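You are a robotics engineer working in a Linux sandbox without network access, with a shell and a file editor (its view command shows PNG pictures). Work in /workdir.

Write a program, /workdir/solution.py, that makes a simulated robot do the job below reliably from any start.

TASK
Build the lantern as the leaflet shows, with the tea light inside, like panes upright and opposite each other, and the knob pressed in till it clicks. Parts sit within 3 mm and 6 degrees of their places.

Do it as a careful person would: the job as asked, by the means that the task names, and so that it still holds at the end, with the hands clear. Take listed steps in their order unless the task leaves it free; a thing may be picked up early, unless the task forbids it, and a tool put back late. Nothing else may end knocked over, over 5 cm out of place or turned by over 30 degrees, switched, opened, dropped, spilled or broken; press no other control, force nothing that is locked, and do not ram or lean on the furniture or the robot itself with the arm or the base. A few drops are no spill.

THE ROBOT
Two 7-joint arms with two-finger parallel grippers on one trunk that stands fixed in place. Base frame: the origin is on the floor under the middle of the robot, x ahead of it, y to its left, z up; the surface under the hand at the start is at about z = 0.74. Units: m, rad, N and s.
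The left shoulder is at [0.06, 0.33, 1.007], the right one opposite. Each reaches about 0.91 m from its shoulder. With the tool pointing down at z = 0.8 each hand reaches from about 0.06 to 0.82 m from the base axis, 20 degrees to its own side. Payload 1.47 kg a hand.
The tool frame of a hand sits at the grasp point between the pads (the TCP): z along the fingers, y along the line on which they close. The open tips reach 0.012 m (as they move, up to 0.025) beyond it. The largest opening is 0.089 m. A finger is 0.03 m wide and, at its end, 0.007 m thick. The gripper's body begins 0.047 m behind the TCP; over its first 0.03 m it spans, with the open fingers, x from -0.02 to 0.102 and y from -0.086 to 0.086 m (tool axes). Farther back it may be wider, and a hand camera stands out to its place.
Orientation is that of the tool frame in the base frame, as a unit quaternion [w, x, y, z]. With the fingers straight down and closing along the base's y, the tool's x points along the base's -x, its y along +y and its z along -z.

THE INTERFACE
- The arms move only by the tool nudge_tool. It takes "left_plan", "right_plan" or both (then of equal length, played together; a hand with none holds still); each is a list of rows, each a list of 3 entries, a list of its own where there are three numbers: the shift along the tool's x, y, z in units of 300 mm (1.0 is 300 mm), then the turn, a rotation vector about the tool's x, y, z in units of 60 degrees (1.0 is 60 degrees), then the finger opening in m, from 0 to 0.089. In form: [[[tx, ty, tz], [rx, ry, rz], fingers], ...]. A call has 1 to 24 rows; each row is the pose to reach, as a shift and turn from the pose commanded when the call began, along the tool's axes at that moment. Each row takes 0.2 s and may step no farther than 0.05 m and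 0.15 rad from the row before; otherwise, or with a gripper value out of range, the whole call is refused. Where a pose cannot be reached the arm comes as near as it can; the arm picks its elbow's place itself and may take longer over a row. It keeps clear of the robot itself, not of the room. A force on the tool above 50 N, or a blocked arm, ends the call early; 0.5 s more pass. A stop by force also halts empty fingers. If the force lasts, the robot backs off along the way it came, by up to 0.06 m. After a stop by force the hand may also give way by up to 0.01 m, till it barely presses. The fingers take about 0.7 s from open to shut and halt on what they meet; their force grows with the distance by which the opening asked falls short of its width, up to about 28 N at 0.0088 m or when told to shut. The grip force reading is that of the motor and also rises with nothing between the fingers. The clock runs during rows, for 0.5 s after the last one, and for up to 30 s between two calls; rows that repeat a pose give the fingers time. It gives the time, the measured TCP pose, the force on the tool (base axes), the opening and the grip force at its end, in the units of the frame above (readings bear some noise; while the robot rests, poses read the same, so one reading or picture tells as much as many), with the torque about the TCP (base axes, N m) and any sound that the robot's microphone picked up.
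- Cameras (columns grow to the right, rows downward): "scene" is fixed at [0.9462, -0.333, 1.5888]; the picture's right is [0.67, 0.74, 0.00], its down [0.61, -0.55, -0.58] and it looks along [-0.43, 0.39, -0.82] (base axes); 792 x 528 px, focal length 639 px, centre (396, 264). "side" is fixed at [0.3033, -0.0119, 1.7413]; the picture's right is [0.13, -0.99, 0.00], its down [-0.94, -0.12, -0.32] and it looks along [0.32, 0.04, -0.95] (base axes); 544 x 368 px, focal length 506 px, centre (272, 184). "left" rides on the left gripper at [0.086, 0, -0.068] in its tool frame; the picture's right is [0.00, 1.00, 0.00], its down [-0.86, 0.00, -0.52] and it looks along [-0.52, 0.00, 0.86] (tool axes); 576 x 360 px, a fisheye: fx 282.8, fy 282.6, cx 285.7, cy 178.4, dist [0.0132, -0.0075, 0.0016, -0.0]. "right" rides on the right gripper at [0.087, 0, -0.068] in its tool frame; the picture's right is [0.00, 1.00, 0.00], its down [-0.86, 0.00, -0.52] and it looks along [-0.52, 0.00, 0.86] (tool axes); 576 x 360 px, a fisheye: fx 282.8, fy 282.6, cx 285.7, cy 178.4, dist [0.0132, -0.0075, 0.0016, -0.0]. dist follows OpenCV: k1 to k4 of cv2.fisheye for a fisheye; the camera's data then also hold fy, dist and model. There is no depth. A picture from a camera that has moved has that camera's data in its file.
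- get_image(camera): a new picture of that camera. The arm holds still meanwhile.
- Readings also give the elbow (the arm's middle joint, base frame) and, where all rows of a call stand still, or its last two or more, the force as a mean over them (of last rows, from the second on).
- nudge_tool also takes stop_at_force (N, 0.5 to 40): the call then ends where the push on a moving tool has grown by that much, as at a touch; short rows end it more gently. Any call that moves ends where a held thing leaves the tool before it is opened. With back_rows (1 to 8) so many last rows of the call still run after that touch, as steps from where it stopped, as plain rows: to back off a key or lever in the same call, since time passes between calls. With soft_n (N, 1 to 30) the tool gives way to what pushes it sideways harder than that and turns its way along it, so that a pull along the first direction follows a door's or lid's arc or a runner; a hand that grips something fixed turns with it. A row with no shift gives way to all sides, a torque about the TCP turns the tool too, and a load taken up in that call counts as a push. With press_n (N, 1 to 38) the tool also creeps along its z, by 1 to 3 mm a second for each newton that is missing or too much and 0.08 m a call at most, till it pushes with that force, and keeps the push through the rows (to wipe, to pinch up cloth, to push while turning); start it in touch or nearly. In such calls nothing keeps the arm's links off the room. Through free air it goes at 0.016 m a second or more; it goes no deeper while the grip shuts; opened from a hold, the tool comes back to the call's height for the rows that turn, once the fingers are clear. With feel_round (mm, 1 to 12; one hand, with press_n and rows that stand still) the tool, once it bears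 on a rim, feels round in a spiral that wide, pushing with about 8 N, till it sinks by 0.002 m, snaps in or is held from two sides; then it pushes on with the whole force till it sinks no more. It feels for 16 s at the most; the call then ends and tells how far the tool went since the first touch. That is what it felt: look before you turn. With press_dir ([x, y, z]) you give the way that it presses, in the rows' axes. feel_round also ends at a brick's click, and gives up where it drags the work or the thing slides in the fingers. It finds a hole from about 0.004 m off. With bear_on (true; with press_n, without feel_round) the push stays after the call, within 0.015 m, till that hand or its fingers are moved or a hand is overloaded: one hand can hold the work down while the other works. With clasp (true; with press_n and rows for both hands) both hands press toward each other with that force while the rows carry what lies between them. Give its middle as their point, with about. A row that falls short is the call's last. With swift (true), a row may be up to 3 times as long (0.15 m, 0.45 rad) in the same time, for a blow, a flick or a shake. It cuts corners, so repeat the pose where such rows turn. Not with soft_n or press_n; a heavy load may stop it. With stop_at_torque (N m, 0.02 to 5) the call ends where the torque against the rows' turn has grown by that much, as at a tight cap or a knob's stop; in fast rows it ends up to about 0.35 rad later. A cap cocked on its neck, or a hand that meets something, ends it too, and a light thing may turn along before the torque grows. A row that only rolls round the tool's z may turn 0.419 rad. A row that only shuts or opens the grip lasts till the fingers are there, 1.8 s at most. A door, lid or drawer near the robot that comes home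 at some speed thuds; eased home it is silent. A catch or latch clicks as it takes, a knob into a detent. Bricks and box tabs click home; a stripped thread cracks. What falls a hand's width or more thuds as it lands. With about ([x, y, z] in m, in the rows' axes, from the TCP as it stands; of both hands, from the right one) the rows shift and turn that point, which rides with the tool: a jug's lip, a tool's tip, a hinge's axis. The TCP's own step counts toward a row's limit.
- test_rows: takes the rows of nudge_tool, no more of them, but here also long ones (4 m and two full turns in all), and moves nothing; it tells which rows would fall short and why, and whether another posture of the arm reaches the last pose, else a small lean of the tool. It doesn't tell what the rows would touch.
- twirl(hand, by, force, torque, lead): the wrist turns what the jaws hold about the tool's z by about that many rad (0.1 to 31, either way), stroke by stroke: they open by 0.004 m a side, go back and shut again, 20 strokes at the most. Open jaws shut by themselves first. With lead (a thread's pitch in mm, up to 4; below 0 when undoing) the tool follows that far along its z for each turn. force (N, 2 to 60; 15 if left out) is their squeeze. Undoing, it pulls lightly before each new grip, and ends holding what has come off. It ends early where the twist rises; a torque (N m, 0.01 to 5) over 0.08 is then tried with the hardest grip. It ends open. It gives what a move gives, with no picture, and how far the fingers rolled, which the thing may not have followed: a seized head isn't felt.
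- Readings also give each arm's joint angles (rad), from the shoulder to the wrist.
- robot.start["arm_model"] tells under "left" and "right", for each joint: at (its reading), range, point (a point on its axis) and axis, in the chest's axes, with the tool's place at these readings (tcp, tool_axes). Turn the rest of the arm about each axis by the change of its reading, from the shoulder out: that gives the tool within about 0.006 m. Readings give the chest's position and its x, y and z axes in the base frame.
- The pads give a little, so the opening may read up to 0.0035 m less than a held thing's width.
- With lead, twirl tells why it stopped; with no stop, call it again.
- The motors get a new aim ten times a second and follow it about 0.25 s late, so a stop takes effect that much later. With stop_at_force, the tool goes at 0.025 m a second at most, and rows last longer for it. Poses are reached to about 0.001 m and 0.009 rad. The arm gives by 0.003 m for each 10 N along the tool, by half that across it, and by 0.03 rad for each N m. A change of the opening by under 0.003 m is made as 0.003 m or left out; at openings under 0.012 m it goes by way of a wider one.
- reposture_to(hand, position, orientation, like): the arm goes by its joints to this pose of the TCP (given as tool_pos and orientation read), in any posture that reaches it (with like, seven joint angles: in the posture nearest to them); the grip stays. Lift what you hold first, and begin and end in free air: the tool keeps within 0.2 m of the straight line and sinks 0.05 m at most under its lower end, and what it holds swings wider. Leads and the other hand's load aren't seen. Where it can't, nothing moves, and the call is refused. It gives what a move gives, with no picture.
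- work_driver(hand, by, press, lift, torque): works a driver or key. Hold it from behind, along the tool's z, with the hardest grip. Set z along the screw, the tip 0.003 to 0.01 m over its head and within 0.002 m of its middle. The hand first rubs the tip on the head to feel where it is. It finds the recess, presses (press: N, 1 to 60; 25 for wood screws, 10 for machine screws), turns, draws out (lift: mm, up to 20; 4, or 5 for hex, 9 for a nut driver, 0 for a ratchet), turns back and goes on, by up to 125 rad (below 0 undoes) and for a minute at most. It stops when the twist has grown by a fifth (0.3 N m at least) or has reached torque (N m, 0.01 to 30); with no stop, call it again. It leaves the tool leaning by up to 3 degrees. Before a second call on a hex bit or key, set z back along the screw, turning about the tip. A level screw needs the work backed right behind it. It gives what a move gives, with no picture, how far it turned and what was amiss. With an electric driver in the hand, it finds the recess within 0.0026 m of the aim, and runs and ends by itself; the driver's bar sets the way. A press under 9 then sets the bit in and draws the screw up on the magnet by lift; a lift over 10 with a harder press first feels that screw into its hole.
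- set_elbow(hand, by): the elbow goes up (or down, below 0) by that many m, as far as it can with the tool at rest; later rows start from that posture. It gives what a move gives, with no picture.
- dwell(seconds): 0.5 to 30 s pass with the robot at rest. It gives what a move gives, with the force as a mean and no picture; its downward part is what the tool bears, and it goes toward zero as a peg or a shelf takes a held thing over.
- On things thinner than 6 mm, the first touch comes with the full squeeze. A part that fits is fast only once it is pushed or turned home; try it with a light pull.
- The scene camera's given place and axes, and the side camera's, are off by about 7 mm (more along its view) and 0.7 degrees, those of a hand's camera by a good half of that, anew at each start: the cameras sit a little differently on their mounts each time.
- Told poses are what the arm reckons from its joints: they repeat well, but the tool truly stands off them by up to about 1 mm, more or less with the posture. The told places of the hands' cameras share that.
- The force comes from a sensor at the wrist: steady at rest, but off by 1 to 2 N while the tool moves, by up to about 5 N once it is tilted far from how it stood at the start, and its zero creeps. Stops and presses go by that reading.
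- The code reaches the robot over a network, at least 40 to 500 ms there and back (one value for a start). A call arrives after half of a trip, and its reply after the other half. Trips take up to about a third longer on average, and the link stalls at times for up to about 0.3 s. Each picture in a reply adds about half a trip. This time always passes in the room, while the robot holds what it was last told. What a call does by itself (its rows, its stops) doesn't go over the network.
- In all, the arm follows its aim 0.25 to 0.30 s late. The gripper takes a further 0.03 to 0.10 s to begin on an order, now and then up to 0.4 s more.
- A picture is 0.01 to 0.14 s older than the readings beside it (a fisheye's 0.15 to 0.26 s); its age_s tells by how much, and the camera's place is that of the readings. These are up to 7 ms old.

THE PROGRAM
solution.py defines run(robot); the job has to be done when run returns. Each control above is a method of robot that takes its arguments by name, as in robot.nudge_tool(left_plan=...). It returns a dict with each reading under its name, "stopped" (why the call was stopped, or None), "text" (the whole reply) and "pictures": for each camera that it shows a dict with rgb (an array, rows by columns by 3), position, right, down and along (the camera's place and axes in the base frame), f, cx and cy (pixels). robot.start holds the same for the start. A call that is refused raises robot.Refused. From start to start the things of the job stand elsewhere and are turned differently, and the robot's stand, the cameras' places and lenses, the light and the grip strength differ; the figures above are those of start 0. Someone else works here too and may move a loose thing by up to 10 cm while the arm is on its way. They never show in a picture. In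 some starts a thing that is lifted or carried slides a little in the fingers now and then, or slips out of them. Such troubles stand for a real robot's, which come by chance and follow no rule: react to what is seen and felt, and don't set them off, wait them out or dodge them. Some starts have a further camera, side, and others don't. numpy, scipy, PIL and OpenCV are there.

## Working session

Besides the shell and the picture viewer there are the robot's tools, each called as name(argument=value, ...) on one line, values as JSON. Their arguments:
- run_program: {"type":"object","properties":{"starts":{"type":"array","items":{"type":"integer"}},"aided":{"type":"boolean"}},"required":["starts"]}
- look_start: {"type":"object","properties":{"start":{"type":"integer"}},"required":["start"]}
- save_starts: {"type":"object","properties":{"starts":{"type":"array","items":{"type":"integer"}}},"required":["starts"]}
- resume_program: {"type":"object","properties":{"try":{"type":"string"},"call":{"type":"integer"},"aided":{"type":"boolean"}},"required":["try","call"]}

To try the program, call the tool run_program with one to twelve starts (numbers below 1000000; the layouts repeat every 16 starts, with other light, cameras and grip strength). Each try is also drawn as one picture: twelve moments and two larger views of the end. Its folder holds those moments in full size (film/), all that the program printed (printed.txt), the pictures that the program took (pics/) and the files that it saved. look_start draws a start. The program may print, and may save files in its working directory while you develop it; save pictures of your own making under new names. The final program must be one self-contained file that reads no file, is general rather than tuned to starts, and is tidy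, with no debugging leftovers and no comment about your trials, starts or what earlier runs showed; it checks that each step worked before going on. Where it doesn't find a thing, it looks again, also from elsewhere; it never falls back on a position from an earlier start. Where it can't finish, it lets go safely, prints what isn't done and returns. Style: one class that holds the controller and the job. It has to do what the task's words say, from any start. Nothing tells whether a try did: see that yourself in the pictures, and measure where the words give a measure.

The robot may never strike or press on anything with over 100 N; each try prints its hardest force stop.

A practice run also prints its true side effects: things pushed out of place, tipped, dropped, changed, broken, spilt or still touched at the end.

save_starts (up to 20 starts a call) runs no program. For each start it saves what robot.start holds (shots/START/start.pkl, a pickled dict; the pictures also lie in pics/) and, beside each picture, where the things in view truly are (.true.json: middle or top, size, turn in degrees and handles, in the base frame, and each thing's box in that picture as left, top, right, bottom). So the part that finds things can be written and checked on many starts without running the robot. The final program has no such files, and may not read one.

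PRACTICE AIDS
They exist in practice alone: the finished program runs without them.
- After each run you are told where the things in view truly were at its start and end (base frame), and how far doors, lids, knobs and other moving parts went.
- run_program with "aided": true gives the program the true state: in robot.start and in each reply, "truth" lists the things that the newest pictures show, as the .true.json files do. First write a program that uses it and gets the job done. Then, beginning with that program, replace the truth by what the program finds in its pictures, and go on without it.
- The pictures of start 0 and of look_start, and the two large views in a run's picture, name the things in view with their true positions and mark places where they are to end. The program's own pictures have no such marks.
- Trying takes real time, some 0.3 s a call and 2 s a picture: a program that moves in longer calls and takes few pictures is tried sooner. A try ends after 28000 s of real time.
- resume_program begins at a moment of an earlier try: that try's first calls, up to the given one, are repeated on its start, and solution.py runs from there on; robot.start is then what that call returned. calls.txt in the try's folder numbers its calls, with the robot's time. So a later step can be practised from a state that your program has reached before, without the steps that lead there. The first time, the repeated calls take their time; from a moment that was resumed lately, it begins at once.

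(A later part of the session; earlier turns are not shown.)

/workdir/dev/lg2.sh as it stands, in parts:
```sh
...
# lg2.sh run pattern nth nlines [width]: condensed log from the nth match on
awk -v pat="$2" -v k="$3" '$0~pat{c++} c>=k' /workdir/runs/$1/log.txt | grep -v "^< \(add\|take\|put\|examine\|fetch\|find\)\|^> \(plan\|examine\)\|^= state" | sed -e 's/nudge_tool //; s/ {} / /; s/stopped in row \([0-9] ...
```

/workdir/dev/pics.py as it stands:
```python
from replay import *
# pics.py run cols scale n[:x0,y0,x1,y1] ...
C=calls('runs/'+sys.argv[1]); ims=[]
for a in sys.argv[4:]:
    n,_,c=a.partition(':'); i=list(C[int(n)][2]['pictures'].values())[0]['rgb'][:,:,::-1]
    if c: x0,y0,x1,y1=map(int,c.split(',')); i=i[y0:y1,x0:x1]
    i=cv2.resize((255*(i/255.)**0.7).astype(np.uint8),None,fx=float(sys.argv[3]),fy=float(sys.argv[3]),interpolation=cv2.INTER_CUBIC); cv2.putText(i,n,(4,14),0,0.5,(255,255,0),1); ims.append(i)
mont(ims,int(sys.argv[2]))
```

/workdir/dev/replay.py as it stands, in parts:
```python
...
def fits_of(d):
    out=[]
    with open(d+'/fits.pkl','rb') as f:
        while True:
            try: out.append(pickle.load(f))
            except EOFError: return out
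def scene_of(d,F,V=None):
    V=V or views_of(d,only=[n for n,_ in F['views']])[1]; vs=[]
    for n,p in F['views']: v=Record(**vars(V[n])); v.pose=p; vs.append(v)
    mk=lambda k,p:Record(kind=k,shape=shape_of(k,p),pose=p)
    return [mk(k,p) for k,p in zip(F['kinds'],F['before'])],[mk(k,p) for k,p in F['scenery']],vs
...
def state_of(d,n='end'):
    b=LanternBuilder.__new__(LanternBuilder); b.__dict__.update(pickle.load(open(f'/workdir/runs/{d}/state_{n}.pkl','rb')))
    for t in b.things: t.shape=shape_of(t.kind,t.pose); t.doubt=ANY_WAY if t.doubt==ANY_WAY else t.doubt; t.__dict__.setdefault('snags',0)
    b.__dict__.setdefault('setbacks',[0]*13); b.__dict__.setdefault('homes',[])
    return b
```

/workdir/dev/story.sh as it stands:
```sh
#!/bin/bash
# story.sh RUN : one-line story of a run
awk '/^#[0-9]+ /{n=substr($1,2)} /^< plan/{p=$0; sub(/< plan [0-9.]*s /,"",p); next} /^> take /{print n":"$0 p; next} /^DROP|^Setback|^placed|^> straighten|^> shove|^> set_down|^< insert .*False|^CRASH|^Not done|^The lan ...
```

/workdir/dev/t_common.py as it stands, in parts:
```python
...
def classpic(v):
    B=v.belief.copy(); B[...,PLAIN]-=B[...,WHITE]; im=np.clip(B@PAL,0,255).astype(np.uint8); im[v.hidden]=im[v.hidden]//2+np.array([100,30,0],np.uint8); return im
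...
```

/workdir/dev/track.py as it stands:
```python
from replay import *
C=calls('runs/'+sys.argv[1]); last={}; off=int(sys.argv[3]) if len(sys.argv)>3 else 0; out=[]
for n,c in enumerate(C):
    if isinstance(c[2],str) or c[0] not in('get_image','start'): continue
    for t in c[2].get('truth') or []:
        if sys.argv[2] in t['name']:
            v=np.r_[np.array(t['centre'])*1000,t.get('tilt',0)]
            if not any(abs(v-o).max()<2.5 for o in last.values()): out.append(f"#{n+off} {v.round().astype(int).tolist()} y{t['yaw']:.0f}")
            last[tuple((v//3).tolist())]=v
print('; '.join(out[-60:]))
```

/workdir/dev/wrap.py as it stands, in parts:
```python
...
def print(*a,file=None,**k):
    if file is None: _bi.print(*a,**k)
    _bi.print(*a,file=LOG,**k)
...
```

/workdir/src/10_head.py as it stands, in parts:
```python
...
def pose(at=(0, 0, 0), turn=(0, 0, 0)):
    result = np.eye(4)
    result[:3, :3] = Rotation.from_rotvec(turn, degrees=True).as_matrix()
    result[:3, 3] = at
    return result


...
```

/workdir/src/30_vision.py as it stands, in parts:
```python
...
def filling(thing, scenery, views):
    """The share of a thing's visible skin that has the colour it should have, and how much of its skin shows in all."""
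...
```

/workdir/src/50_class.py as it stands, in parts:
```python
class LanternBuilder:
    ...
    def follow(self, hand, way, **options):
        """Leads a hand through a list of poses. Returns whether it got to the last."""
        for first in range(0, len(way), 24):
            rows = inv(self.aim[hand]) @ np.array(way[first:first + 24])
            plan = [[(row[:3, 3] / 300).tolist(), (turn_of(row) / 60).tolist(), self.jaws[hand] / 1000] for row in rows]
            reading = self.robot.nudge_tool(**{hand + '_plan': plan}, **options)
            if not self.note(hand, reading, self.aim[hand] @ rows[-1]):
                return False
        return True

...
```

```bash
cd /workdir; grep -n "fit base+" runs/028_start91/log.txt | sed -e 's/  */ /g' | awk -F: '$1>1500 && $1<1900' | cut -c1-200 | tail -24; python dev/pics.py 028_start91 2 1.5 629 630
```

```text
1640: fit base+ v=1 q=0.72 at [498.78 59.84 739.7 ] moved [-0.25 0.51 -0.3 ] turned [ 0.08 -0.08 0.1 ] ERR [ 0.77 0.83 -0.27] yaw -0.3 tilt 0.1/0
1641: fit base+ v=1 q=0.85 at [499.01 57.87 738.56] moved [ 0.23 -1.97 -1.15] turned [ 0.03 0.4 -0.01] ERR [ 1.05 -1.14 -1.42] yaw -0.4 tilt 0.3/0
1677: fit base+ v=1 q=0.50 at [499.02 59.72 739.52] moved [ 0.24 -0.12 -0.48] turned [-0.04 0.03 -0.06] ERR [ 1.02 0.72 -0.45] yaw -0.4 tilt 0.1/0
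1678: fit base+ v=1 q=0.83 at [499.43 56.42 740.11] moved [ 0.65 -3.42 0.11] turned [-0.04 0.13 -0.14] ERR [ 1.45 -2.57 0.13] yaw -0.5 tilt 0.1/0
1724: fit base+ v=5 q=0.38 at [498.48 57.65 741.42] moved [-0.95 1.22 1.42] turned [0.28 0.45 0.25] ERR [ 0.54 -1.39 1.44] yaw -0.2 tilt 0.5/0
1725: fit base+ v=5 q=0.38 at [498.48 57.65 741.42] moved [-0.95 1.22 1.42] turned [0.28 0.45 0.25] ERR [ 0.54 -1.39 1.44] yaw -0.2 tilt 0.5/0
1726: fit base+ v=5 q=0.10 at [460.35 90.43 740.6 ] moved [-0.17 0.38 0.6 ] turned [-0.04 -0.02 0.45] ERR [-37.65 31.44 0.62] yaw -0.3 tilt 0.0/0
1727: fit base+ v=5 q=0.10 at [537.69 24.09 740.53] moved [-1.27 -0.95 0.53] turned [ 0.01 0.01 -2.35] ERR [ 39.69 -34.91 0.55] yaw 1.1 tilt 0.0/0
1728: fit base+ v=5 q=0.07 at [472.09 27.49 740.33] moved [ 0.91 -1.48 0.33] turned [ 0.08 0.04 -1.93] ERR [-25.9 -31.52 0.36] yaw -2.5 tilt 0.1/0
1788: fit base+ v=1 q=0.59 at [499.6 55.05 742.04] moved [ 1.11 -2.59 2.04] turned [ 0. 0.03 -0.19] ERR [ 1.6 -3.95 2.06] yaw -0.4 tilt 0.0/0
1789: fit base+ v=1 q=0.60 at [495.77 58.37 744.05] moved [-3.83 3.32 2.01] turned [ 0.63 0.18 -0.31] ERR [-2.2 -0.71 4.07] yaw -0.7 tilt 0.7/0
1810: fit base+ v=1 q=0.58 at [499.51 55.49 742.32] moved [-0.09 0.44 2.32] turned [-0.04 -0.01 0.02] ERR [ 1.51 -3.51 2.35] yaw -0.4 tilt 0.0/0
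1811: fit base+ v=1 q=0.61 at [495.86 58.29 743.44] moved [-3.65 2.8 1.12] turned [ 0.1 0.14 -0.47] ERR [-2.12 -0.72 3.47] yaw -0.9 tilt 0.1/0
1848: fit base+ v=1 q=0.80 at [498.2 53.06 739.61] moved [-1.31 -2.42 -0.39] turned [-0. -0.07 -0.58] ERR [ 0.19 -5.94 -0.36] yaw -1.0 tilt 0.1/0
1849: fit base+ v=1 q=0.53 at [499.4 58.78 744.27] moved [1.21 5.71 4.66] turned [0.27 0.43 0.64] ERR [ 1.45 -0.25 4.3 ] yaw -0.3 tilt 0.5/0
1868: fit base+ v=1 q=0.86 at [496.92 52.6 740.27] moved [-1.28 -0.46 0.27] turned [-0.02 0.03 0.29] ERR [-1.08 -6.4 0.29] yaw -0.7 tilt 0.0/0
1869: fit base+ v=1 q=0.49 at [499.07 58.27 743.28] moved [2.15 5.67 3.01] turned [0.17 0.23 0.45] ERR [ 1.1 -0.75 3.3 ] yaw -0.2 tilt 0.3/0
1885: fit base+ v=1 q=0.85 at [497. 52.18 740.34] moved [ 0.08 -0.42 0.34] turned [0.02 0.03 0.17] ERR [-1. -6.82 0.36] yaw -0.5 tilt 0.0/0
1886: fit base+ v=1 q=0.50 at [497.21 56.57 742.56] moved [0.21 4.39 2.22] turned [-0.05 0.57 0.35] ERR [-0.71 -2.42 2.59] yaw -0.2 tilt 0.6/0
```

View /workdir/view/a.png

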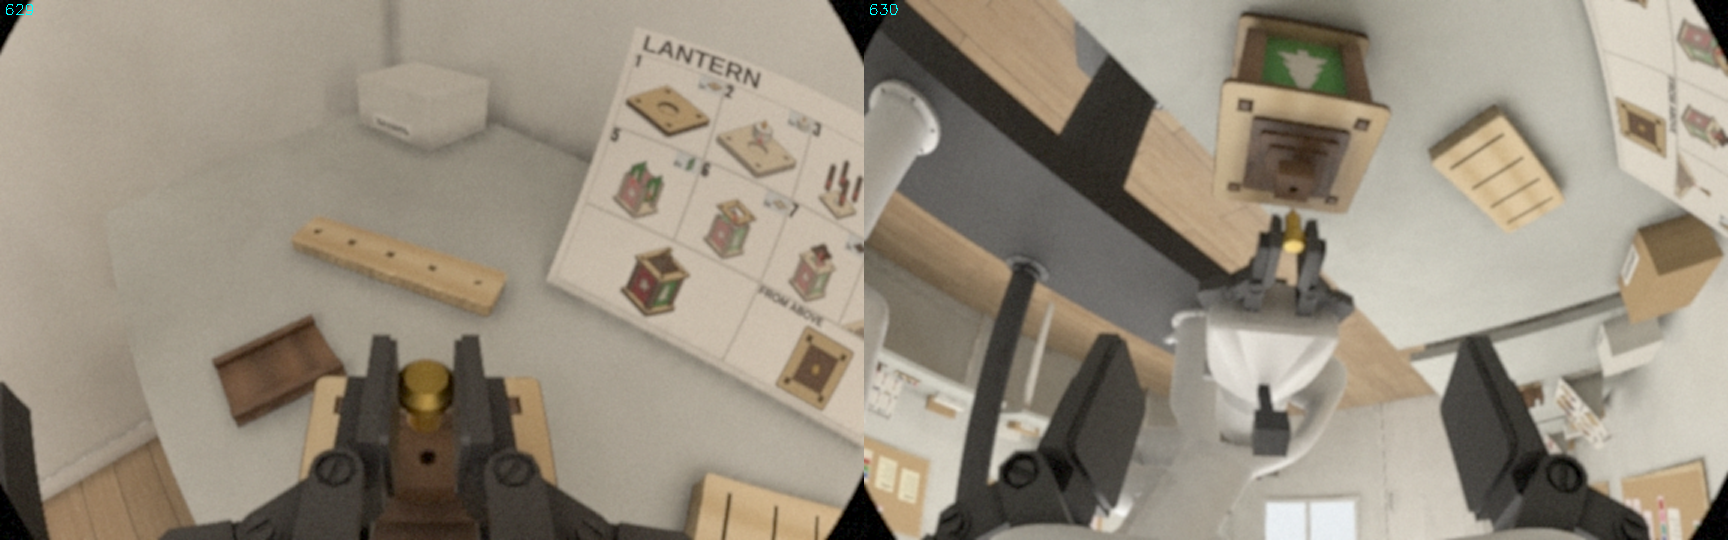

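```bash
cd /workdir; ls runs/028_start91/state_*; cat dev/replay.py | head -70; sed -n '1480,1680p' runs/028_start91/log.txt | grep -v "^#.*nudge" | sed -e 's/  */ /g; s/moved.*ERR/ERR/' | cut -c1-130 | grep -v "fit green pane\|^> \|^< " | tail -100 | awk '/ pic /{printf "%s ",$1; next} 1' | tail -62
```

```text
runs/028_start91/state_124.pkl
runs/028_start91/state_150.pkl
runs/028_start91/state_177.pkl
runs/028_start91/state_210.pkl
runs/028_start91/state_236.pkl
runs/028_start91/state_265.pkl
runs/028_start91/state_299.pkl
runs/028_start91/state_330.pkl
runs/028_start91/state_381.pkl
runs/028_start91/state_425.pkl
runs/028_start91/state_44.pkl
runs/028_start91/state_489.pkl
runs/028_start91/state_505.pkl
runs/028_start91/state_510.pkl
runs/028_start91/state_518.pkl
runs/028_start91/state_528.pkl
runs/028_start91/state_551.pkl
runs/028_start91/state_577.pkl
runs/028_start91/state_609.pkl
runs/028_start91/state_72.pkl
runs/028_start91/state_93.pkl
runs/028_start91/state_end.pkl
from t_common import *
def calls(d):
    out=[]
    with open(d+'/calls.pkl','rb') as f:
        while True:
            try: out.append(pickle.load(f))
            except EOFError: return out
class Fake:
    Refused=ValueError
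    def __init__(s,start): s.start=start
    def get_image(s,camera): return s.pic
def views_of(d,mount=None,only=None):
    C=calls(d); fk=Fake(C[0][2]); b=LanternBuilder(fk); V={}
    if mount: b.mount=mount
    for n,(name,kw,r) in enumerate(C):
        if isinstance(r,str): continue
        if name=='get_image':
            if only is not None and n not in only: continue
            fk.pic=r; v=b.look(kw['camera']); v.rgb=r['pictures'][kw['camera']]['rgb']; v.n=n; v.truth=r.get('truth'); v.tool=b.tool(kw['camera']); V[n]=v
        elif 'left_tool_pos' in r: b.reading=r
    return b,V
def truth_of(s):
    import json
    T=[]
    for f in glob.glob(f'/workdir/shots/{s%16}/pics/*.true.json'):
        j=json.load(open(f)); T+= j if isinstance(j,list) else j.get('things',j.get('truth'))
    return from_truth(T)
def calibrated(d,only=None):
    C=calls(d); N=[n for n,c in enumerate(C) if c[0]=='get_image'][:20]
    fx=d+'/mount.pkl'
    if not os.path.exists(fx):
        b,V=views_of(d,only=N[10:]); T=from_truth([t for v in V.values() for t in v.truth or []]) or truth_of(int(d.split('start')[-1])); base=[t for t in T if t.kind=='base'][0]; m={}
        for h in HANDS:
            m[h]=np.eye(4); fit([base],[],[v for v in V.values() if v.hand==h],(8,8,0.3,0.1,0.1,4),(14,9,5,3,2,2),mount=m[h])
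        pickle.dump(m,open(fx,'wb'))
    return views_of(d,pickle.load(open(fx,'rb')),only)
def fits_of(d):
    out=[]
    with open(d+'/fits.pkl','rb') as f:
        while True:
            try: out.append(pickle.load(f))
            except EOFError: return out
def scene_of(d,F,V=None):
    V=V or views_of(d,only=[n for n,_ in F['views']])[1]; vs=[]
    for n,p in F['views']: v=Record(**vars(V[n])); v.pose=p; vs.append(v)
    mk=lambda k,p:Record(kind=k,shape=shape_of(k,p),pose=p)
    return [mk(k,p) for k,p in zip(F['kinds'],F['before'])],[mk(k,p) for k,p in F['scenery']],vs
def fitpic(v,group,scenery,sc=4,r=300,cls=False):
    im=cv2.resize(classpic(v) if cls else (255*(v.rgb[:,:,::-1]/255.)**0.7).astype(np.uint8),None,fx=sc,fy=sc,interpolation=cv2.INTER_CUBIC)
    for t in group:
        P,N,Cc=expected_edges(v,t,group+scenery)
        if len(P)<2: continue
        px=project(v,P); off,lk,_=trace_edges(v,px,N,Cc,4)
        for u,n,o,l in zip(px,N,off,lk):
            f=lambda x:tuple(np.round((x+0.5)*sc-0.5).astype(int).tolist())
            if l>0.3: cv2.line(im,f(u),f(u+o*n),(0,255,255),1)
            cv2.circle(im,f(u),2,(255,255,0) if l>0.3 else (255,0,255),-1)
    c=project(v,moved(group[0].pose,group[0].shape.middle))*sc
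    return cv2.getRectSubPix(im,(2*r,2*r),tuple(map(float,c)))
def state_of(d,n='end'):
    b=LanternBuilder.__new__(LanternBuilder); b.__dict__.update(pickle.load(open(f'/workdir/runs/{d}/state_{n}.pkl','rb')))
    for t in b.things: t.shape=shape_of(t.kind,t.pose); t.doubt=ANY_WAY if t.doubt==ANY_WAY else t.doubt; t.__dict__.setdefault('snags',0)
    b.__dict__.setdefault('setbacks',[0]*13); b.__dict__.setdefault('homes',[])
    return b
 fit post v=4 q=0.50 at [493.48 120.21 754.15] ERR [0.29 2.41 0.64] yaw -0.0 tilt 0.9/0
 fit post v=4 q=0.67 at [439.45 55.74 754.84] ERR [0.5 0.45 1.34] yaw -1.7 tilt 0.3/0
 fit post v=4 q=0.62 at [439.23 55.59 754.58] ERR [0.32 0.31 1.08] yaw -2.1 tilt 0.3/0
 fit post v=4 q=0.22 at [439.79 54.97 753.33] ERR [ 1.89 1.61 -0.21] yaw -2.2 tilt 2.2/0
 fit post v=4 q=0.38 at [439.66 56.42 754.31] ERR [ 4.7 -2.53 0.51] yaw -1.1 tilt 6.2/0
 fit post v=4 q=0.58 at [439.12 55.63 754.31] ERR [-0.28 0.78 0.81] yaw -1.9 tilt 0.5/0
= state 518
#520 #523 #525 #528 placed green pane [2.6 1. 1.1]
 fit post v=4 q=0.58 at [502.04 -0.17 753.87] ERR [-1.02 0.03 0.37] yaw -0.2 tilt 0.2/0
 fit post v=4 q=0.23 at [502.77 0.11 754.38] ERR [ 2.32 -3.2 0.72] yaw -0.4 tilt 4.6/0
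 fit post v=4 q=0.29 at [502.51 -0.34 753.52] ERR [-1.83 0.9 -0.02] yaw -0.7 tilt 2.0/0
 fit post v=4 q=0.25 at [502.33 -0.55 753.95] ERR [0.86 1.98 0.37] yaw 0.4 tilt 3.2/0
 fit post v=4 q=0.57 at [502.02 -0.16 753.88] ERR [-1.02 0.05 0.38] yaw -0.2 tilt 0.2/0
 fit post v=4 q=0.75 at [557.32 63.76 753.66] ERR [-0.93 0.37 0.16] yaw -1.0 tilt 0.5/0
 fit post v=4 q=0.75 at [557.35 63.71 753.7 ] ERR [-0.91 0.34 0.19] yaw -1.0 tilt 0.5/0
 fit post v=4 q=0.75 at [557.35 63.8 753.71] ERR [-0.93 0.39 0.2 ] yaw -1.1 tilt 0.6/0
 fit post v=4 q=0.75 at [557.35 63.73 753.69] ERR [-0.91 0.37 0.19] yaw -1.0 tilt 0.5/0
 fit post v=4 q=0.74 at [557.38 63.71 753.77] ERR [-0.86 0.34 0.27] yaw -1.1 tilt 0.5/0
 fit post v=4 q=0.65 at [494.72 119.19 753.99] ERR [0.14 0.78 0.48] yaw -0.7 tilt 0.8/0
 fit post v=4 q=0.23 at [494.47 118.75 755.29] ERR [-1. 1.27 1.77] yaw -0.5 tilt 1.7/0
 fit post v=4 q=0.64 at [495.04 119.13 753.6 ] ERR [0.31 0.73 0.09] yaw -0.5 tilt 0.9/0
 fit post v=4 q=0.64 at [494.93 119.19 753.96] ERR [0.24 0.76 0.45] yaw -0.5 tilt 0.9/0
 fit post v=4 q=0.61 at [494.45 119.19 753.92] ERR [0. 0.8 0.42] yaw -0.9 tilt 0.6/0
 fit post v=4 q=0.62 at [438.46 55.41 754.11] ERR [-0.37 0.27 0.61] yaw -0.3 tilt 0.2/0
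 fit post v=4 q=0.54 at [438.67 55.55 753.4 ] ERR [-1.02 -0.17 -0.11] yaw -0.7 tilt 1.1/0
 fit post v=4 q=0.18 at [438.34 55.3 754.45] ERR [0.72 1.74 0.91] yaw -1.2 tilt 2.2/0
 fit post v=4 q=0.43 at [438.77 56.06 753.51] ERR [ 2.62 -3.7 -0.28] yaw -1.5 tilt 6.1/0
 fit post v=4 q=0.62 at [438.45 55.35 754.19] ERR [-0.37 0.23 0.69] yaw -0.3 tilt 0.2/0
= state 528
#530 #532  fit frame v=2 q=0.92 at [489.35 263.46 753.94] ERR [-1.66 0.47 0.44] yaw -0.1 tilt 0.2/0
#535  fit frame v=3 q=0.94 at [489.38 263.46 753.95] ERR [-1.61 0.47 0.45] yaw -0.1 tilt 0.2/0
#542 #543  fit base+ v=1 q=0.72 at [498.78 59.84 739.7 ] ERR [ 0.77 0.83 -0.27] yaw -0.3 tilt 0.1/0
 fit base+ v=1 q=0.85 at [499.01 57.87 738.56] ERR [ 1.05 -1.14 -1.42] yaw -0.4 tilt 0.3/0
 fit post v=2 q=0.81 at [502.21 0.53 754.14] ERR [-0.94 0.47 0.64] yaw -0.3 tilt 0.2/0
 fit post v=2 q=0.73 at [557.35 63.89 753.61] ERR [-1.01 1.03 0.11] yaw -3.1 tilt 0.4/0
 fit post v=2 q=0.73 at [557.36 63.9 753.56] ERR [-0.94 1.17 0.06] yaw -3.1 tilt 0.4/0
 fit post v=2 q=0.72 at [557.34 63.87 753.6 ] ERR [-1.06 0.96 0.1 ] yaw -3.1 tilt 0.4/0
 fit post v=2 q=0.74 at [557.35 63.87 753.6 ] ERR [-1.01 1.03 0.1 ] yaw -3.1 tilt 0.4/0
 fit post v=2 q=0.74 at [557.34 63.9 753.6 ] ERR [-1.01 1.06 0.1 ] yaw -3.1 tilt 0.4/0
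 fit post v=2 q=0.35 at [494.92 119.08 753.81] ERR [-1.47 -0.08 0.24] yaw -0.2 tilt 2.9/0
 fit post v=2 q=0.30 at [494.96 119.05 753.79] ERR [-1.46 -0.07 0.23] yaw -0.1 tilt 2.9/0
 fit post v=2 q=0.23 at [495.02 119.11 753.78] ERR [ 6.5 -1.56 -0.08] yaw -0.2 tilt 6.7/0
 fit post v=2 q=0.24 at [494.94 119.08 753.78] ERR [-3.15 -4.53 -0.18] yaw -0.3 tilt 7.6/0
 fit post v=2 q=0.19 at [494.96 119.1 753.76] ERR [ 4.09 5.52 -0.02] yaw -0.4 tilt 5.9/0
 fit post v=2 q=0.84 at [439.09 56.02 753.75] ERR [-0.25 0.49 0.25] yaw -1.3 tilt 0.7/0
 fit post v=2 q=0.81 at [502.04 0.3 754.3 ] ERR [-1. 0.18 0.8 ] yaw 1.7 tilt 0.1/0
 fit post v=2 q=0.74 at [557.39 63.58 754.21] ERR [-0.89 0.3 0.71] yaw 1.1 tilt 0.4/0
 fit post v=2 q=0.28 at [493.87 119.8 753.88] ERR [-0.55 1.98 0.38] yaw -0.3 tilt 0.5/0
 fit post v=2 q=0.80 at [438.94 55.49 754.64] ERR [-0.24 0.27 1.14] yaw -0.1 tilt 0.3/0
 fit frame v=2 q=0.74 at [497.95 59.46 887.27] ERR [-1.04 0.48 0.77] yaw -0.2 tilt 0.3/0
 fit frame v=2 q=0.74 at [497.96 59.47 887.27] ERR [-1.04 0.48 0.77] yaw -0.2 tilt 0.3/0
 fit frame v=2 q=0.74 at [497.95 59.45 887.29] ERR [-1.04 0.47 0.79] yaw -0.2 tilt 0.3/0
 fit frame v=2 q=0.74 at [497.95 59.46 887.27] ERR [-1.04 0.48 0.77] yaw -0.2 tilt 0.3/0
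 fit frame v=2 q=0.27 at [499.32 58.67 885.75] ERR [ 0.45 -0.42 -0.75] yaw -0.2 tilt 2.6/0
 fit frame v=2 q=0.60 at [498.07 59.35 886.68] ERR [-0.95 0.4 0.18] yaw -0.2 tilt 0.9/0
 fit frame v=2 q=0.09 at [499.24 56.23 876.09] ERR [ 0.15 -2.6 -10.41] yaw -0.2 tilt 3.2/0
 fit frame v=2 q=0.09 at [498.44 57.33 879.48] ERR [-0.31 -1.82 -7.03] yaw -0.2 tilt 4.7/0
 fit frame v=2 q=0.25 at [500.87 56.14 871.84] ERR [ 1.15 -2.2 -14.8 ] yaw -0.2 tilt 16.4/0
#550 #551  fit base+ v=1 q=0.50 at [499.02 59.72 739.52] ERR [ 1.02 0.72 -0.45] yaw -0.4 tilt 0.1/0
 fit base+ v=1 q=0.83 at [499.43 56.42 740.11] ERR [ 1.45 -2.57 0.13] yaw -0.5 tilt 0.1/0
 fit frame v=2 q=0.69 at [498.21 60.47 857.58] ERR [-0.82 1.43 -1.92] yaw -0.1 tilt 0.9/0
placed frame [ 2.2 3.6 -1.4]
```

```bash
cd /workdir/dev; cat t_common.py | head -30; cat > e2.py <<'E'
from replay import *
import sys
for d,n,N in (('028_start91',489,(488,489)),):
    b=state_of(d,n); b0=state_of(d,425)
    F=[f for f in fits_of('/workdir/runs/'+d) if f['n']==n]
    for f in F: print(f['kinds'],round(f['q'],2))
    g,s,vs=scene_of('/workdir/runs/'+d,F[-1])
    things=g+s
    for t in things:
        if t.kind in('post','red pane','green pane'):
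            print(t.kind,t.pose[:3,3].round(1),[np.round(filling(t,[o for o in things if o is not t],[v]),2) for v in vs])
    ims=[np.hstack([cv2.resize((255*(v.rgb[:,:,::-1]/255.)**0.7).astype(np.uint8),None,fx=1.5,fy=1.5),cv2.resize(classpic(v),None,fx=1.5,fy=1.5)]) for v in vs]
    cv2.imwrite('/workdir/view/a.png',np.vstack(ims))
E
python e2.py
```

```text
import sys,pickle,glob,time,os
import numpy as np, cv2
np.set_printoptions(precision=2,suppress=True,linewidth=220)
def loadsrc(g,upto='99'):
    exec(compile(''.join(open(f).read() for f in sorted(glob.glob('/workdir/src/[0-9]*.py')) if os.path.basename(f)[:2]<=upto),'core','exec'),g)
loadsrc(globals(),os.environ.get('UPTO','99'))
NAMES={'lantern base':'base','grooved post':'post','battery tea light':'tea light','red star pane':'red pane','green tree pane':'green pane','top frame':'frame','lantern roof':'roof','brass knob':'knob','frame rest':'frame rest','post block':'post block','pane block':'pane block'}
def from_truth(T):
    out=[]
    for t in T:
        k=NAMES.get(t['name'])
        if not k: continue
        f=SHAPES[k]; c=np.array(t['centre'])*1000
        P=yawed(t['yaw'],c)
        if k=='knob': P=P@pose(turn=(0,t['tilt'],0))
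        P=P@pose(-f.middle)
        if any(o.kind==k and norm(o.pose[:3,3]-P[:3,3])<8 for o in out): continue
        out.append(Record(kind=k,shape=f,pose=P,t=t))
    return out
def rawview(f,h=None):
    r=pickle.load(open(f,'rb')); h,pic=list(r['pictures'].items())[0]
    told=np.eye(4); told[:3,:3]=Rotation.from_matrix(np.column_stack([pic['right'],pic['down'],pic['along']])).as_matrix(); told[:3,3]=np.array(pic['position'])*1000
    fx=os.path.dirname(f)+f'/fix_{h}.npy'; x=np.load(fx) if os.path.exists(fx) else np.zeros(6)
    return Record(told=told,pose=told@pose(x[:3]*1000,np.degrees(x[3:])),focal=np.array([pic['f'],pic['fy']]),centre=np.array([pic['cx'],pic['cy']]),lens=np.r_[np.array(pic['dist'])[::-1],1],rgb=pic['rgb'],r=r,hand=h)
def overlay(v,things,sc=3,crop=None,rgb=None):
    im=(255*((v.rgb if rgb is None else rgb)[:,:,::-1]/255.)**0.7).astype(np.uint8); im=cv2.resize(im,None,fx=sc,fy=sc,interpolation=cv2.INTER_CUBIC)
    for t in things:
        P=moved(t.pose,t.shape.edges[:,:3]); d=P-v.pose[:3,3]; dep,_=cast(things,v.pose[:3,3],unit(d))
        for u in project(v,P[dep>norm(d,axis=1)-0.5]):
            if abs(u).max()<2000: cv2.circle(im,tuple(np.round((u+0.5)*sc-0.5).astype(int).tolist()),1,(255,255,0),-1)
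['base', 'tea light', 'post', 'post', 'post', 'post', 'red pane', 'red pane', 'green pane'] 0.61
['base', 'tea light', 'post', 'post', 'post', 'post', 'red pane', 'red pane', 'green pane'] 0.88
['green pane'] 0.85
['post'] 0.8
['post'] 0.8
['post'] 0.81
['post'] 0.54
['post'] 0.19
['post'] 0.54
['post'] 0.26
['post'] 0.56
['post'] 0.89
['post'] 0.76
['post'] 0.76
['post'] 0.77
['post'] 0.76
['post'] 0.76
post [440.8  56.3 754. ] [array([0.8 , 0.07]), array([0.79, 0.25])]
post [495.2 120.4 754.1] [array([0.75, 0.14]), array([0.68, 0.22])]
green pane [471.7  28.8 754. ] [array([0.72, 0.03]), array([0.72, 0.22])]
post [559.2  64.2 755.4] [array([0.26, 0.14]), array([0.44, 0.11])]
red pane [531.8  32.4 754. ] [array([0.5 , 0.21]), array([0.52, 0.02])]
red pane [467.8  87.8 754. ] [array([0.73, 0.13]), array([0.72, 0.18])]
post [503.9   0.9 754.6] [array([0.49, 0.11]), array([0.68, 0.17])]
green pane [526.9  92.7 754. ] [array([0.62, 0.14]), array([0.89, 0.09])]
```

View /workdir/view/a.png

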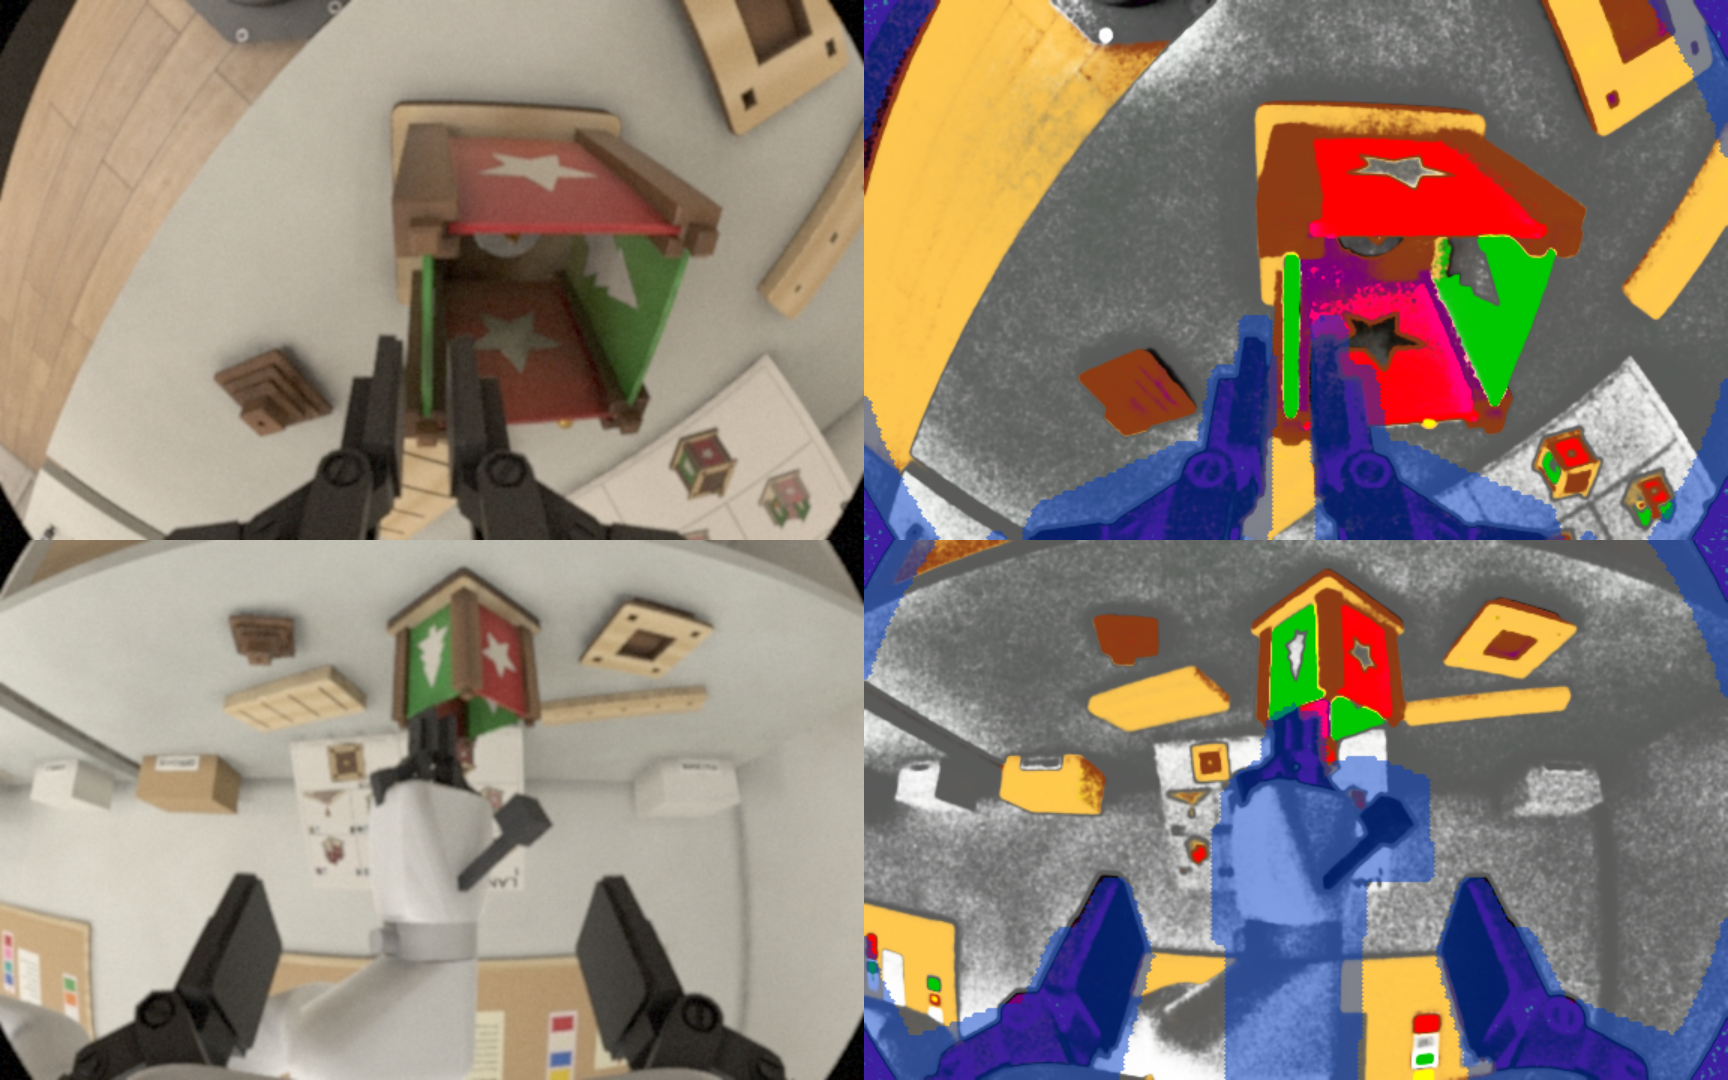

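```bash
cd /workdir; sed -n '/^#89[0-3] /,$p' runs/028_start91/log.txt | grep -v "      fit" | sed -e 's/nudge_tool //; s/ {} / /; s/  */ /g; s/\[ /[/g; s/ \]/]/g; s/ t=[0-9.]*//' | awk '/ pic /{printf "%s ",$1; next} 1' | cut -c1-220 | tail -32; echo; bash dev/story.sh 028_start84
```

```text
#924 right n=2 p=[470.5 52.6 943.8] w=17.2 F=[0.4, -0.5, -0.6] 
#925 left n=24 p=[374. 538.3 1060.9] w=88.8 F=[-0.9, -0.9, 0.4] 
#926 left n=3 p=[370.2 539.8 1059.6] w=88.8 F=[-0.8, -0.8, 0.4] 
#927 left n=18 p=[547.1 112.6 1035.2] w=88.8 F=[-0.7, -0.9, 0.4] 
#928 #929 left n=13 p=[404.9 198. 1017.2] w=88.8 F=[-0.9, -1.1, 0.3] 
#930 #931 left n=21 p=[584.5 23.2 952.3] w=88.8 F=[-0.7, -0.5, 0.7] 
#932 #933 left n=13 p=[536.7 152.7 952.8] w=88.8 F=[-0.7, -0.8, 0.3] 
#934 #935 left n=24 p=[462.2 -62.2 1126.7] w=88.8 F=[-0.7, -0.3, 0.5] 
#936 left n=2 p=[462.2 -62. 1127.] w=88.8 F=[-0.8, -0.7, 0.5] 
#937 > find_lantern []
< find_lantern 6.9s 
> take_stock []
< take_stock 1.9s [('frame rest', [490.0, 263.0, 740.0]), ('pane block', [666.0, -176.0, 742.0]), ('knob', [484.0, 60.0, 925.0]), ('base', [498.0, 60.0, 741.0]), ('tea light', [497.0, 60.0, 746.0]), ('post', [500.0, -0.0
< survey 10.5s 
> set_down ['right']
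Setback: the right hand has no clear way.
#938 right n=2 p=[470.5 52.7 943.8] w=17.2 F=[0.3, -0.4, -0.2] 
#939 left n=24 p=[373.2 537.5 1060.9] w=88.8 F=[-0.6, -1.0, 0.6] 
#940 left n=3 p=[370.1 539.7 1059.8] w=88.8 F=[-0.8, -0.7, 0.4] 
> set_down ['right']
#941 right n=24 p=[639.3 -26.2 1000.] w=17.2 F=[-0.6, 0.3, 0.1] ['heard: thud']
#942 right n=10 p=[680.9 -4.4 791.3] w=17.2 F=[0.3, 0.8, -0.1] 
#943 right n=3 p=[681. -4.3 785.8] w=17.2 F=[0.0, 0.4, -0.1] 
#944 right n=4 p=[681.5 -3.7 785.6] w=17.2 F=[-0.2, 0.7, 0.0] 
#945 right n=4 p=[680.7 -3.6 785.4] w=17.2 F=[-0.4, 0.4, -0.3] 
#946 right n=22 {'stop_at_force': 4} p=[681.4 -3.2 766.1] w=17.2 F=[-0.4, 0.5, 0.5] stopped in row 18 (right hand): the force on the tool changed by as much as was asked; the 
#947 right n=3 p=[681.4 -3.2 766.1] w=27.2 F=[-0.4, 0.4, 0.3] 
#948 right n=6 p=[679.7 1.7 805.9] w=27.2 F=[-0.1, 0.6, 0.2] 
< set_down 0.6s 
#949 right n=24 p=[368.1 -539.6 1058.9] w=27.2 F=[0.1, 0.0, 0.4] 
Not done: knob, click of the knob.
real 2744 cpu 373

50:tea light(L2,38,255,0,0,1); 57:DROP; 58:tea light slipped.; 77:tea light(L1,38,300,0,0,0); 130:OK; 137:post(L1,18,0,0,0,0); 145:post slipped.; 166:post(L72,18,0,0,0,90); 192:OK; 199:post(L1,18,0,0,0,0); 221:OK; 226:post(L2,18,0,0,0,0); 233:DROP; 234:post slipped.; 256:post(L90,18,0,0,13,90); 281:OK; 289:post(L5,18,0,0,0,0); 297:post slipped.; 320:shove [post]; 328:post NOGRASP.; 343:straighten [post]; 358:post(L99,18,0,0,10,80); 379:OK; 385:red pane(L24,3,180,22,1,0); 392:DROP; 393:red pane slipped.; 415:red pane(L169,73,0,46,0,90); 426:red pane slipped.; 450:shove [red pane]; 456:red pane NOGRASP.; 479:post(L126,18,0,0,38,60); 505:OK; 515:red pane(R253,73,0,0,0,0); 526:fingers did not close on the red pane.; 549:red pane(R239,73,0,0,0,0); 561:set_down [right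]; 576:red pane(R164,73,0,72,0,90); 586:fingers did not close on the red pane.; 600:straighten [post]; 616:red pane(R157,73,180,72,0,90); 647:OK; 647:straighten [post]; 668:red pane(L27,3,180,22,2,0); 695:OK; 701:green pane(R23,3,0,22,0,0); 708:DROP; 709:green pane slipped.; 792:straighten [post] x2; 823:green pane(R29,3,0,22,0,0); 850:OK; 850:Setback: no green pane is to be seen. x5; 1226:shove [green pane]; 1236:green pane NOGRASP.; 1239:Not done: green pane,frame,roof,knob,click of the knob.
```

```bash
cd /workdir; grep -n "stopped\|above 50\|heard" runs/028_start84/log.txt | grep -v "as much as was asked" | cut -c1-260 | sed 's/  */ /g' | tail -14; python dev/track.py 028_start84 "green tree pane" | tail -12; grep -A12 -i "side effect" runs/028_start84/printed.txt | head -20
```

```text
387:#145 t=327.5 nudge_tool left n=12 {} p=[548. 195.9 904.2] w=0.0 F=[0.3, 0.4, -0.5] stopped in row 7 (left hand): the held thing left the tool; the commanded pose is now the 
573:#234 t=525.1 nudge_tool left n=13 {} p=[472.7 230.2 886.3] w=0.0 F=[0.2, 0.3, -0.2] ['heard: thud']
706:#297 t=671.1 nudge_tool left n=24 {} p=[601.7 376.1 908.1] w=0.0 F=[0.5, 0.3, -0.4] stopped in row 8 (left hand): the held thing left the tool; the commanded pose is now the 
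951:#393 t=952.2 nudge_tool left n=18 {} p=[507.9 142.9 984.6] w=0.0 F=[0.4, 0.4, -0.5] ['heard: thud']
1028:#426 t=1039.8 nudge_tool left n=19 {} p=[ 440.6 180.7 1023.5] w=0.0 F=[-0.8, -0.1, -1.9] stopped in row 14 (left hand): the held thing left the tool; the commanded pose is now the ['heard: thud']
1317:#525 t=1336.0 nudge_tool right n=3 {} p=[541.1 67.1 768.1] w=30.5 F=[-2.2, 1.1, 3.3] stopped in row 3 (right hand): the held thing left the tool; the commanded pose is now the 
1462:#585 t=1518.8 nudge_tool right n=3 {} p=[ 465.4 -225.2 767.6] w=34.0 F=[-2.1, -1.5, 12.8] stopped in row 2 (right hand): the force on the tool passed its limit at 50 N (the reading ['stops so far: 1, the hardest at 50 N']
1743:#709 t=1816.6 nudge_tool right n=18 {} p=[448.6 140.1 985.3] w=0.0 F=[-0.2, 1.1, -0.9] ['heard: thud, thud', 'stops so far: 1, the hardest at 50 N']
#0 [604, -79, 797, 2] y-21; #0 [586, -125, 797, 2] y-21; #531 [614, -84, 797, 0] y-29; #531 [590, -128, 797, 0] y-29; #715 [-165, 690, 52, 0] y-41; #833 [449, 138, 946, 1] y-41; #836 [449, 138, 934, 1] y-41; #841 [449, 139, 878, 1] y-41; #845 [449, 139, 827, 1] y-41; #849 [449, 138, 806, 0] y-41
```

```bash
cd /workdir; for n in 415 515 549 576 616; do awk -v n=$n '/^#[0-9]+ /{k=substr($1,2)+0} k>n+2 && k<=n+11 && /^#/ && !/ pic /' runs/028_start84/log.txt | sed -e 's/nudge_tool //; s/ {} / /; s/  */ /g; s/\[ /[/g; s/ \]/]/g; s/ t=[0-9.]*//; s/stopped in row \([0-9]*\).*by as much as.*/STOP\1/; s/.stop_at_force.: /saf/; s/right //; s/left //' | cut -c1-110; echo; done; python dev/track.py 028_start84 "red star pane" | tr ';' '\n' | sed -n '3,30p' | tr '\n' ';'
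```

```text
#419 n=2 p=[679.2 225.1 788.1] w=79.9 F=[0.2, 0.2, -0.4] 
#420 n=11 {saf5} p=[679. 226.1 757.8] w=79.9 F=[0.3, 0.4, -0.6] 
#421 n=5 {saf3} p=[679.7 225.7 755.8] w=79.9 F=[0.4, 0.1, -0.1] STOP5
#422 n=2 p=[679.4 225.7 757.6] w=79.9 F=[0.5, 0.8, -0.4] 
#423 n=3 p=[679.2 225.7 758.2] w=72.9 F=[0.3, 0.2, -0.6] 
#424 n=7 p=[678.8 225.3 792.7] w=72.9 F=[0.1, 0.5, -0.7] 
#425 n=24 p=[456.9 80.1 1015.2] w=72.9 F=[-0.1, 0.0, -1.8] 
#426 n=19 p=[440.6 180.7 1023.5] w=0.0 F=[-0.8, -0.1, -1.9] stopped in row 14 (left hand): the held thing left

#518 n=24 p=[540.4 62.1 798.] w=79.9 F=[-0.2, 0.8, -0.5] 
#519 n=1 p=[540.9 61.1 797.7] w=79.9 F=[-0.2, 0.7, -0.4] 
#521 n=2 p=[541.4 61.3 787.5] w=79.9 F=[-0.2, 0.7, -0.5] 
#522 n=10 {saf5} p=[541.9 61.9 758.2] w=79.9 F=[-0.2, 0.6, -0.5] 
#523 n=5 {saf3} p=[542.1 61.9 755.9] w=79.9 F=[0.0, 0.8, -0.2] STOP5
#524 n=2 p=[542.1 62.1 758.1] w=79.9 F=[-0.2, 0.7, -0.6] 
#525 n=3 p=[541.1 67.1 768.1] w=30.5 F=[-2.2, 1.1, 3.3] stopped in row 3 (right hand): the held thing the tool
#526 n=3 p=[541.5 67.5 768.2] w=79.7 F=[-0.1, 0.6, -0.7] 

#552 n=3 p=[370.5 -541. 1057.8] w=79.7 F=[-0.1, 0.6, -1.1] 
#553 n=24 p=[579.9 101.1 807.1] w=79.7 F=[0.0, 0.7, -0.6] 
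#554 n=3 p=[580.2 104.4 798.1] w=79.7 F=[-0.2, 0.7, -0.9] 
#556 n=2 p=[581.3 104. 788.2] w=79.7 F=[-0.1, 0.8, -1.0] 
#557 n=11 {saf5} p=[580.3 104.1 758.] w=79.7 F=[0.0, 0.8, -1.0] 
#558 n=5 {saf3} p=[580.7 104. 755.9] w=79.7 F=[0.0, 0.8, -0.7] STOP5
#559 n=2 p=[580.6 104.1 757.9] w=79.7 F=[-0.1, 0.9, -1.1] 
#560 n=3 p=[580.6 104. 758.2] w=72.9 F=[0.0, 0.8, -0.8] 

#579 n=11 p=[461.7 -226.2 798.3] w=79.7 F=[-0.2, 0.7, -1.1] 
#581 n=2 p=[461.1 -226.6 787.5] w=79.7 F=[-0.2, 0.8, -1.0] 
#582 n=10 {saf5} p=[461.8 -226.6 758.] w=79.7 F=[-0.2, 0.9, -1.0] 
#583 n=5 {saf3} p=[462. -226.2 755.9] w=79.9 F=[-0.6, 0.7, -0.3] STOP4
#584 n=2 p=[461.6 -226.2 758.2] w=79.7 F=[-0.1, 0.9, -1.2] 
#585 n=3 p=[465.4 -225.2 767.6] w=34.0 F=[-2.1, -1.5, 12.8] stopped in row 2 (right hand): the force on the to
#586 n=3 p=[465. -224.4 768.4] w=79.7 F=[-0.2, 0.9, -1.1] ['stops so far: 1, the hardest at 50 N']
#587 n=3 p=[465. -224.4 768.4] w=87.5 F=[-0.1, 0.9, -1.2] ['stops so far: 1, the hardest at 50 N']

#620 n=2 p=[454.5 -234.4 788.2] w=79.7 F=[-0.2, 0.9, -1.1] ['stops so far: 1, the hardest at 50 N']
#621 n=11 {saf5} p=[454.5 -234.7 758.5] w=79.7 F=[-0.1, 0.8, -0.8] ['stops so far: 1, the hardest at 50 N']
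#622 n=5 {saf3} p=[454.8 -234.3 756.1] w=79.7 F=[-0.4, 0.9, -0.5] STOP4
#623 n=2 p=[454.7 -234.7 758.2] w=79.7 F=[-0.2, 0.9, -1.2] ['stops so far: 1, the hardest at 50 N']
#624 n=3 p=[454.9 -234.5 758.4] w=72.9 F=[-0.2, 0.9, -0.9] ['stops so far: 1, the hardest at 50 N']
#625 n=7 p=[454.3 -234.8 793.1] w=72.9 F=[-0.2, 0.9, -1.5] ['stops so far: 1, the hardest at 50 N']
#626 n=22 p=[455.7 187.7 997.4] w=72.9 F=[0.6, 1.1, -1.3] ['stops so far: 1, the hardest at 50 N']
#627 n=15 p=[320.1 302.6 1013.6] w=88.8 F=[-0.9, -0.2, -1.1] ['stops so far: 1, the hardest at 50 N']

 #398 [653, 194, 741, 90] y139; #431 [541, 71, 749, 95] y-173; #462 [541, 61, 741, 90] y-175; #531 [578, 65, 741, 90] y175; #531 [637, -42, 797, 2] y-29; #569 [489, -255, 741, 90] y44; #592 [483, -263, 741, 90] y45; #628 [443, 199, 957, 0] y48; #631 [444, 198, 933, 1] y48; #639 [445, 199, 879, 0] y48; #646 [446, 199, 806, 0] y48; #679 [510, 140, 961, 0] y48; #682 [507, 142, 933, 0] y49; #686 [508, 141, 878, 0] y49; #690 [508, 141, 826, 0] y49; #694 [508, 142, 806, 0] y48; #715 [513, 138, 806, 7] y49;
```

```bash
cd /workdir; bash dev/story.sh 028_start92; python dev/track.py 028_start92 "lantern roof" | cut -c1-600; cat dev/around.py
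```

```text
52:tea light(R2,38,225,0,0,0); 59:DROP; 60:tea light slipped.; 83:tea light(R910,38,0,0,0,0); 91:set_down [right]; 107:tea light(R665,38,0,0,60,30); 115:set_down [right]; 132:tea light(R1,38,165,0,0,0); 151:OK; 156:post(L1,18,0,0,0,0); 164:DROP; 165:post slipped.; 189:post(R88,18,0,0,20,70); 215:OK; 221:post(L1,18,0,0,0,0); 246:OK; 251:post(L1,18,0,0,0,0); 271:OK; 278:post(L4,18,0,0,0,0); 299:OK; 305:red pane(R24,3,0,22,1,0); 311:DROP; 333:OK; 340:red pane(R24,3,0,22,1,0); 367:OK; 373:green pane(R23,3,180,22,2,0); 399:OK; 404:green pane(R24,3,180,22,2,0); 433:OK; 438:frame(L1,32,270,0,0,0); 458:OK; 463:roof(R1,26,0,0,0,0); 470:DROP; 471:roof slipped.; 492:roof(R1209,71.6,0,0,1,1); 499:set_down [right]; 513:roof(R1191,71.6,0,0,1,1); 520:set_down [right]; 533:roof(R1204,71.6,0,0,1,1); 541:set_down [right]; 555:roof(R1186,71.6,0,0,1,1); 563:set_down [right]; 578:roof(R1190,71.6,0,0,1,1); 585:set_down [right]; 599:roof(R1194,71.6,0,0,1,1); 606:set_down [right]; 619:roof(R1196,71.6,0,0,1,1); 626:set_down [right]; 644:roof(R1190,71.6,0,0,1,1); 651:set_down [right]; 668:roof(R1194,71.6,0,0,1,1); 675:set_down [right]; 689:roof(R1199,71.6,0,0,1,1); 696:set_down [right]; 709:roof(R1180,71.6,0,0,1,1); 717:set_down [right]; 734:roof(R1195,71.6,0,0,1,1); 741:set_down [right]; 756:roof(R1189,71.6,0,0,1,1); 764:set_down [right]; 780:roof(R1186,71.6,0,0,1,1); 788:set_down [right]; 805:roof(R1205,71.6,0,0,11,11); 812:set_down [right]; 825:roof(R1194,71.6,0,0,1,1); 832:set_down [right]; 847:roof(R1189,71.6,0,0,1,1); 854:set_down [right]; 867:roof(R1210,71.6,0,0,1,1); 875:set_down [right]; 888:roof(L1204,71.6,0,0,11,11); 897:set_down [left]; 912:roof(R1191,71.6,0,0,1,1); 919:set_down [right]; 936:roof(R1198,71.6,0,0,1,1); 943:set_down [right]; 959:roof(R1197,71.6,0,0,1,1); 966:set_down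 [right]; 981:roof(R1187,71.6,0,0,1,1); 988:set_down [right]; 1002:roof(R1192,71.6,0,0,1,1); 1010:set_down [right]; 1024:roof(R1190,71.6,0,0,1,1); 1031:set_down [right]; 1047:roof(R1193,71.6,0,0,1,1); 1054:set_down [right]; 1072:roof(R1188,71.6,0,0,1,1); 1079:set_down [right]; 1095:roof(R1197,71.6,0,0,11,11); 1102:set_down [right]; 1116:roof(R1204,71.6,0,0,1,1); 1123:set_down [right]; 1137:roof(R1193,71.6,0,0,1,1); 1145:set_down [right]; 1158:roof(R1192,71.6,0,0,1,1); 1166:set_down [right]; 1183:roof(R1191,71.6,0,0,1,1); 1191:set_down [right]; 1206:roof(R1199,71.6,0,0,1,1); 1215:set_down [right]; 1224:Not done: roof,knob,click of the knob.
#0 [433, -261, 760, 0] y157; #476 [471, -285, 763, 130] y-27; #506 [431, -300, 763, 130] y124
# around.py RUN name n n n ... : crops around a thing's true place, with the class picture
from replay import *
d='/workdir/runs/'+sys.argv[1]; C=calls(d); N=[next(k for k in range(int(n),9999) if C[k][0]=="get_image") for n in sys.argv[3:]]; del C; b,V=views_of(d,state_of(sys.argv[1]).mount,only=N); top=[];bot=[]
for n in N:
    v=V[n]; c=[t for t in v.truth if sys.argv[2] in t['name']][int(os.environ.get('K',0))]; u=project(v,np.array(c['centre'])*1000); r=int(os.environ.get('R',45)); sc=300/(2*r)
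    f=lambda im:cv2.resize(cv2.getRectSubPix(im,(2*r,2*r),tuple(map(float,u))),None,fx=sc,fy=sc,interpolation=cv2.INTER_CUBIC)
    top.append(f((255*(v.rgb[:,:,::-1]/255.)**0.8).astype(np.uint8))); bot.append(f(classpic(v)))
mont(top+bot,len(N))
```

```bash
cd /workdir; P=$(awk '/^#[0-9]+ pic/{k=substr($1,2)+0; if(k>484&&k<535) printf "%d ",k}' runs/028_start92/log.txt); echo $P; cd dev; R=85 python around.py 028_start92 roof $(echo $P | cut -d' ' -f1-5)
```

```text
486 488 490 492 495 506 508 511 513 516 527 529 531 533
```

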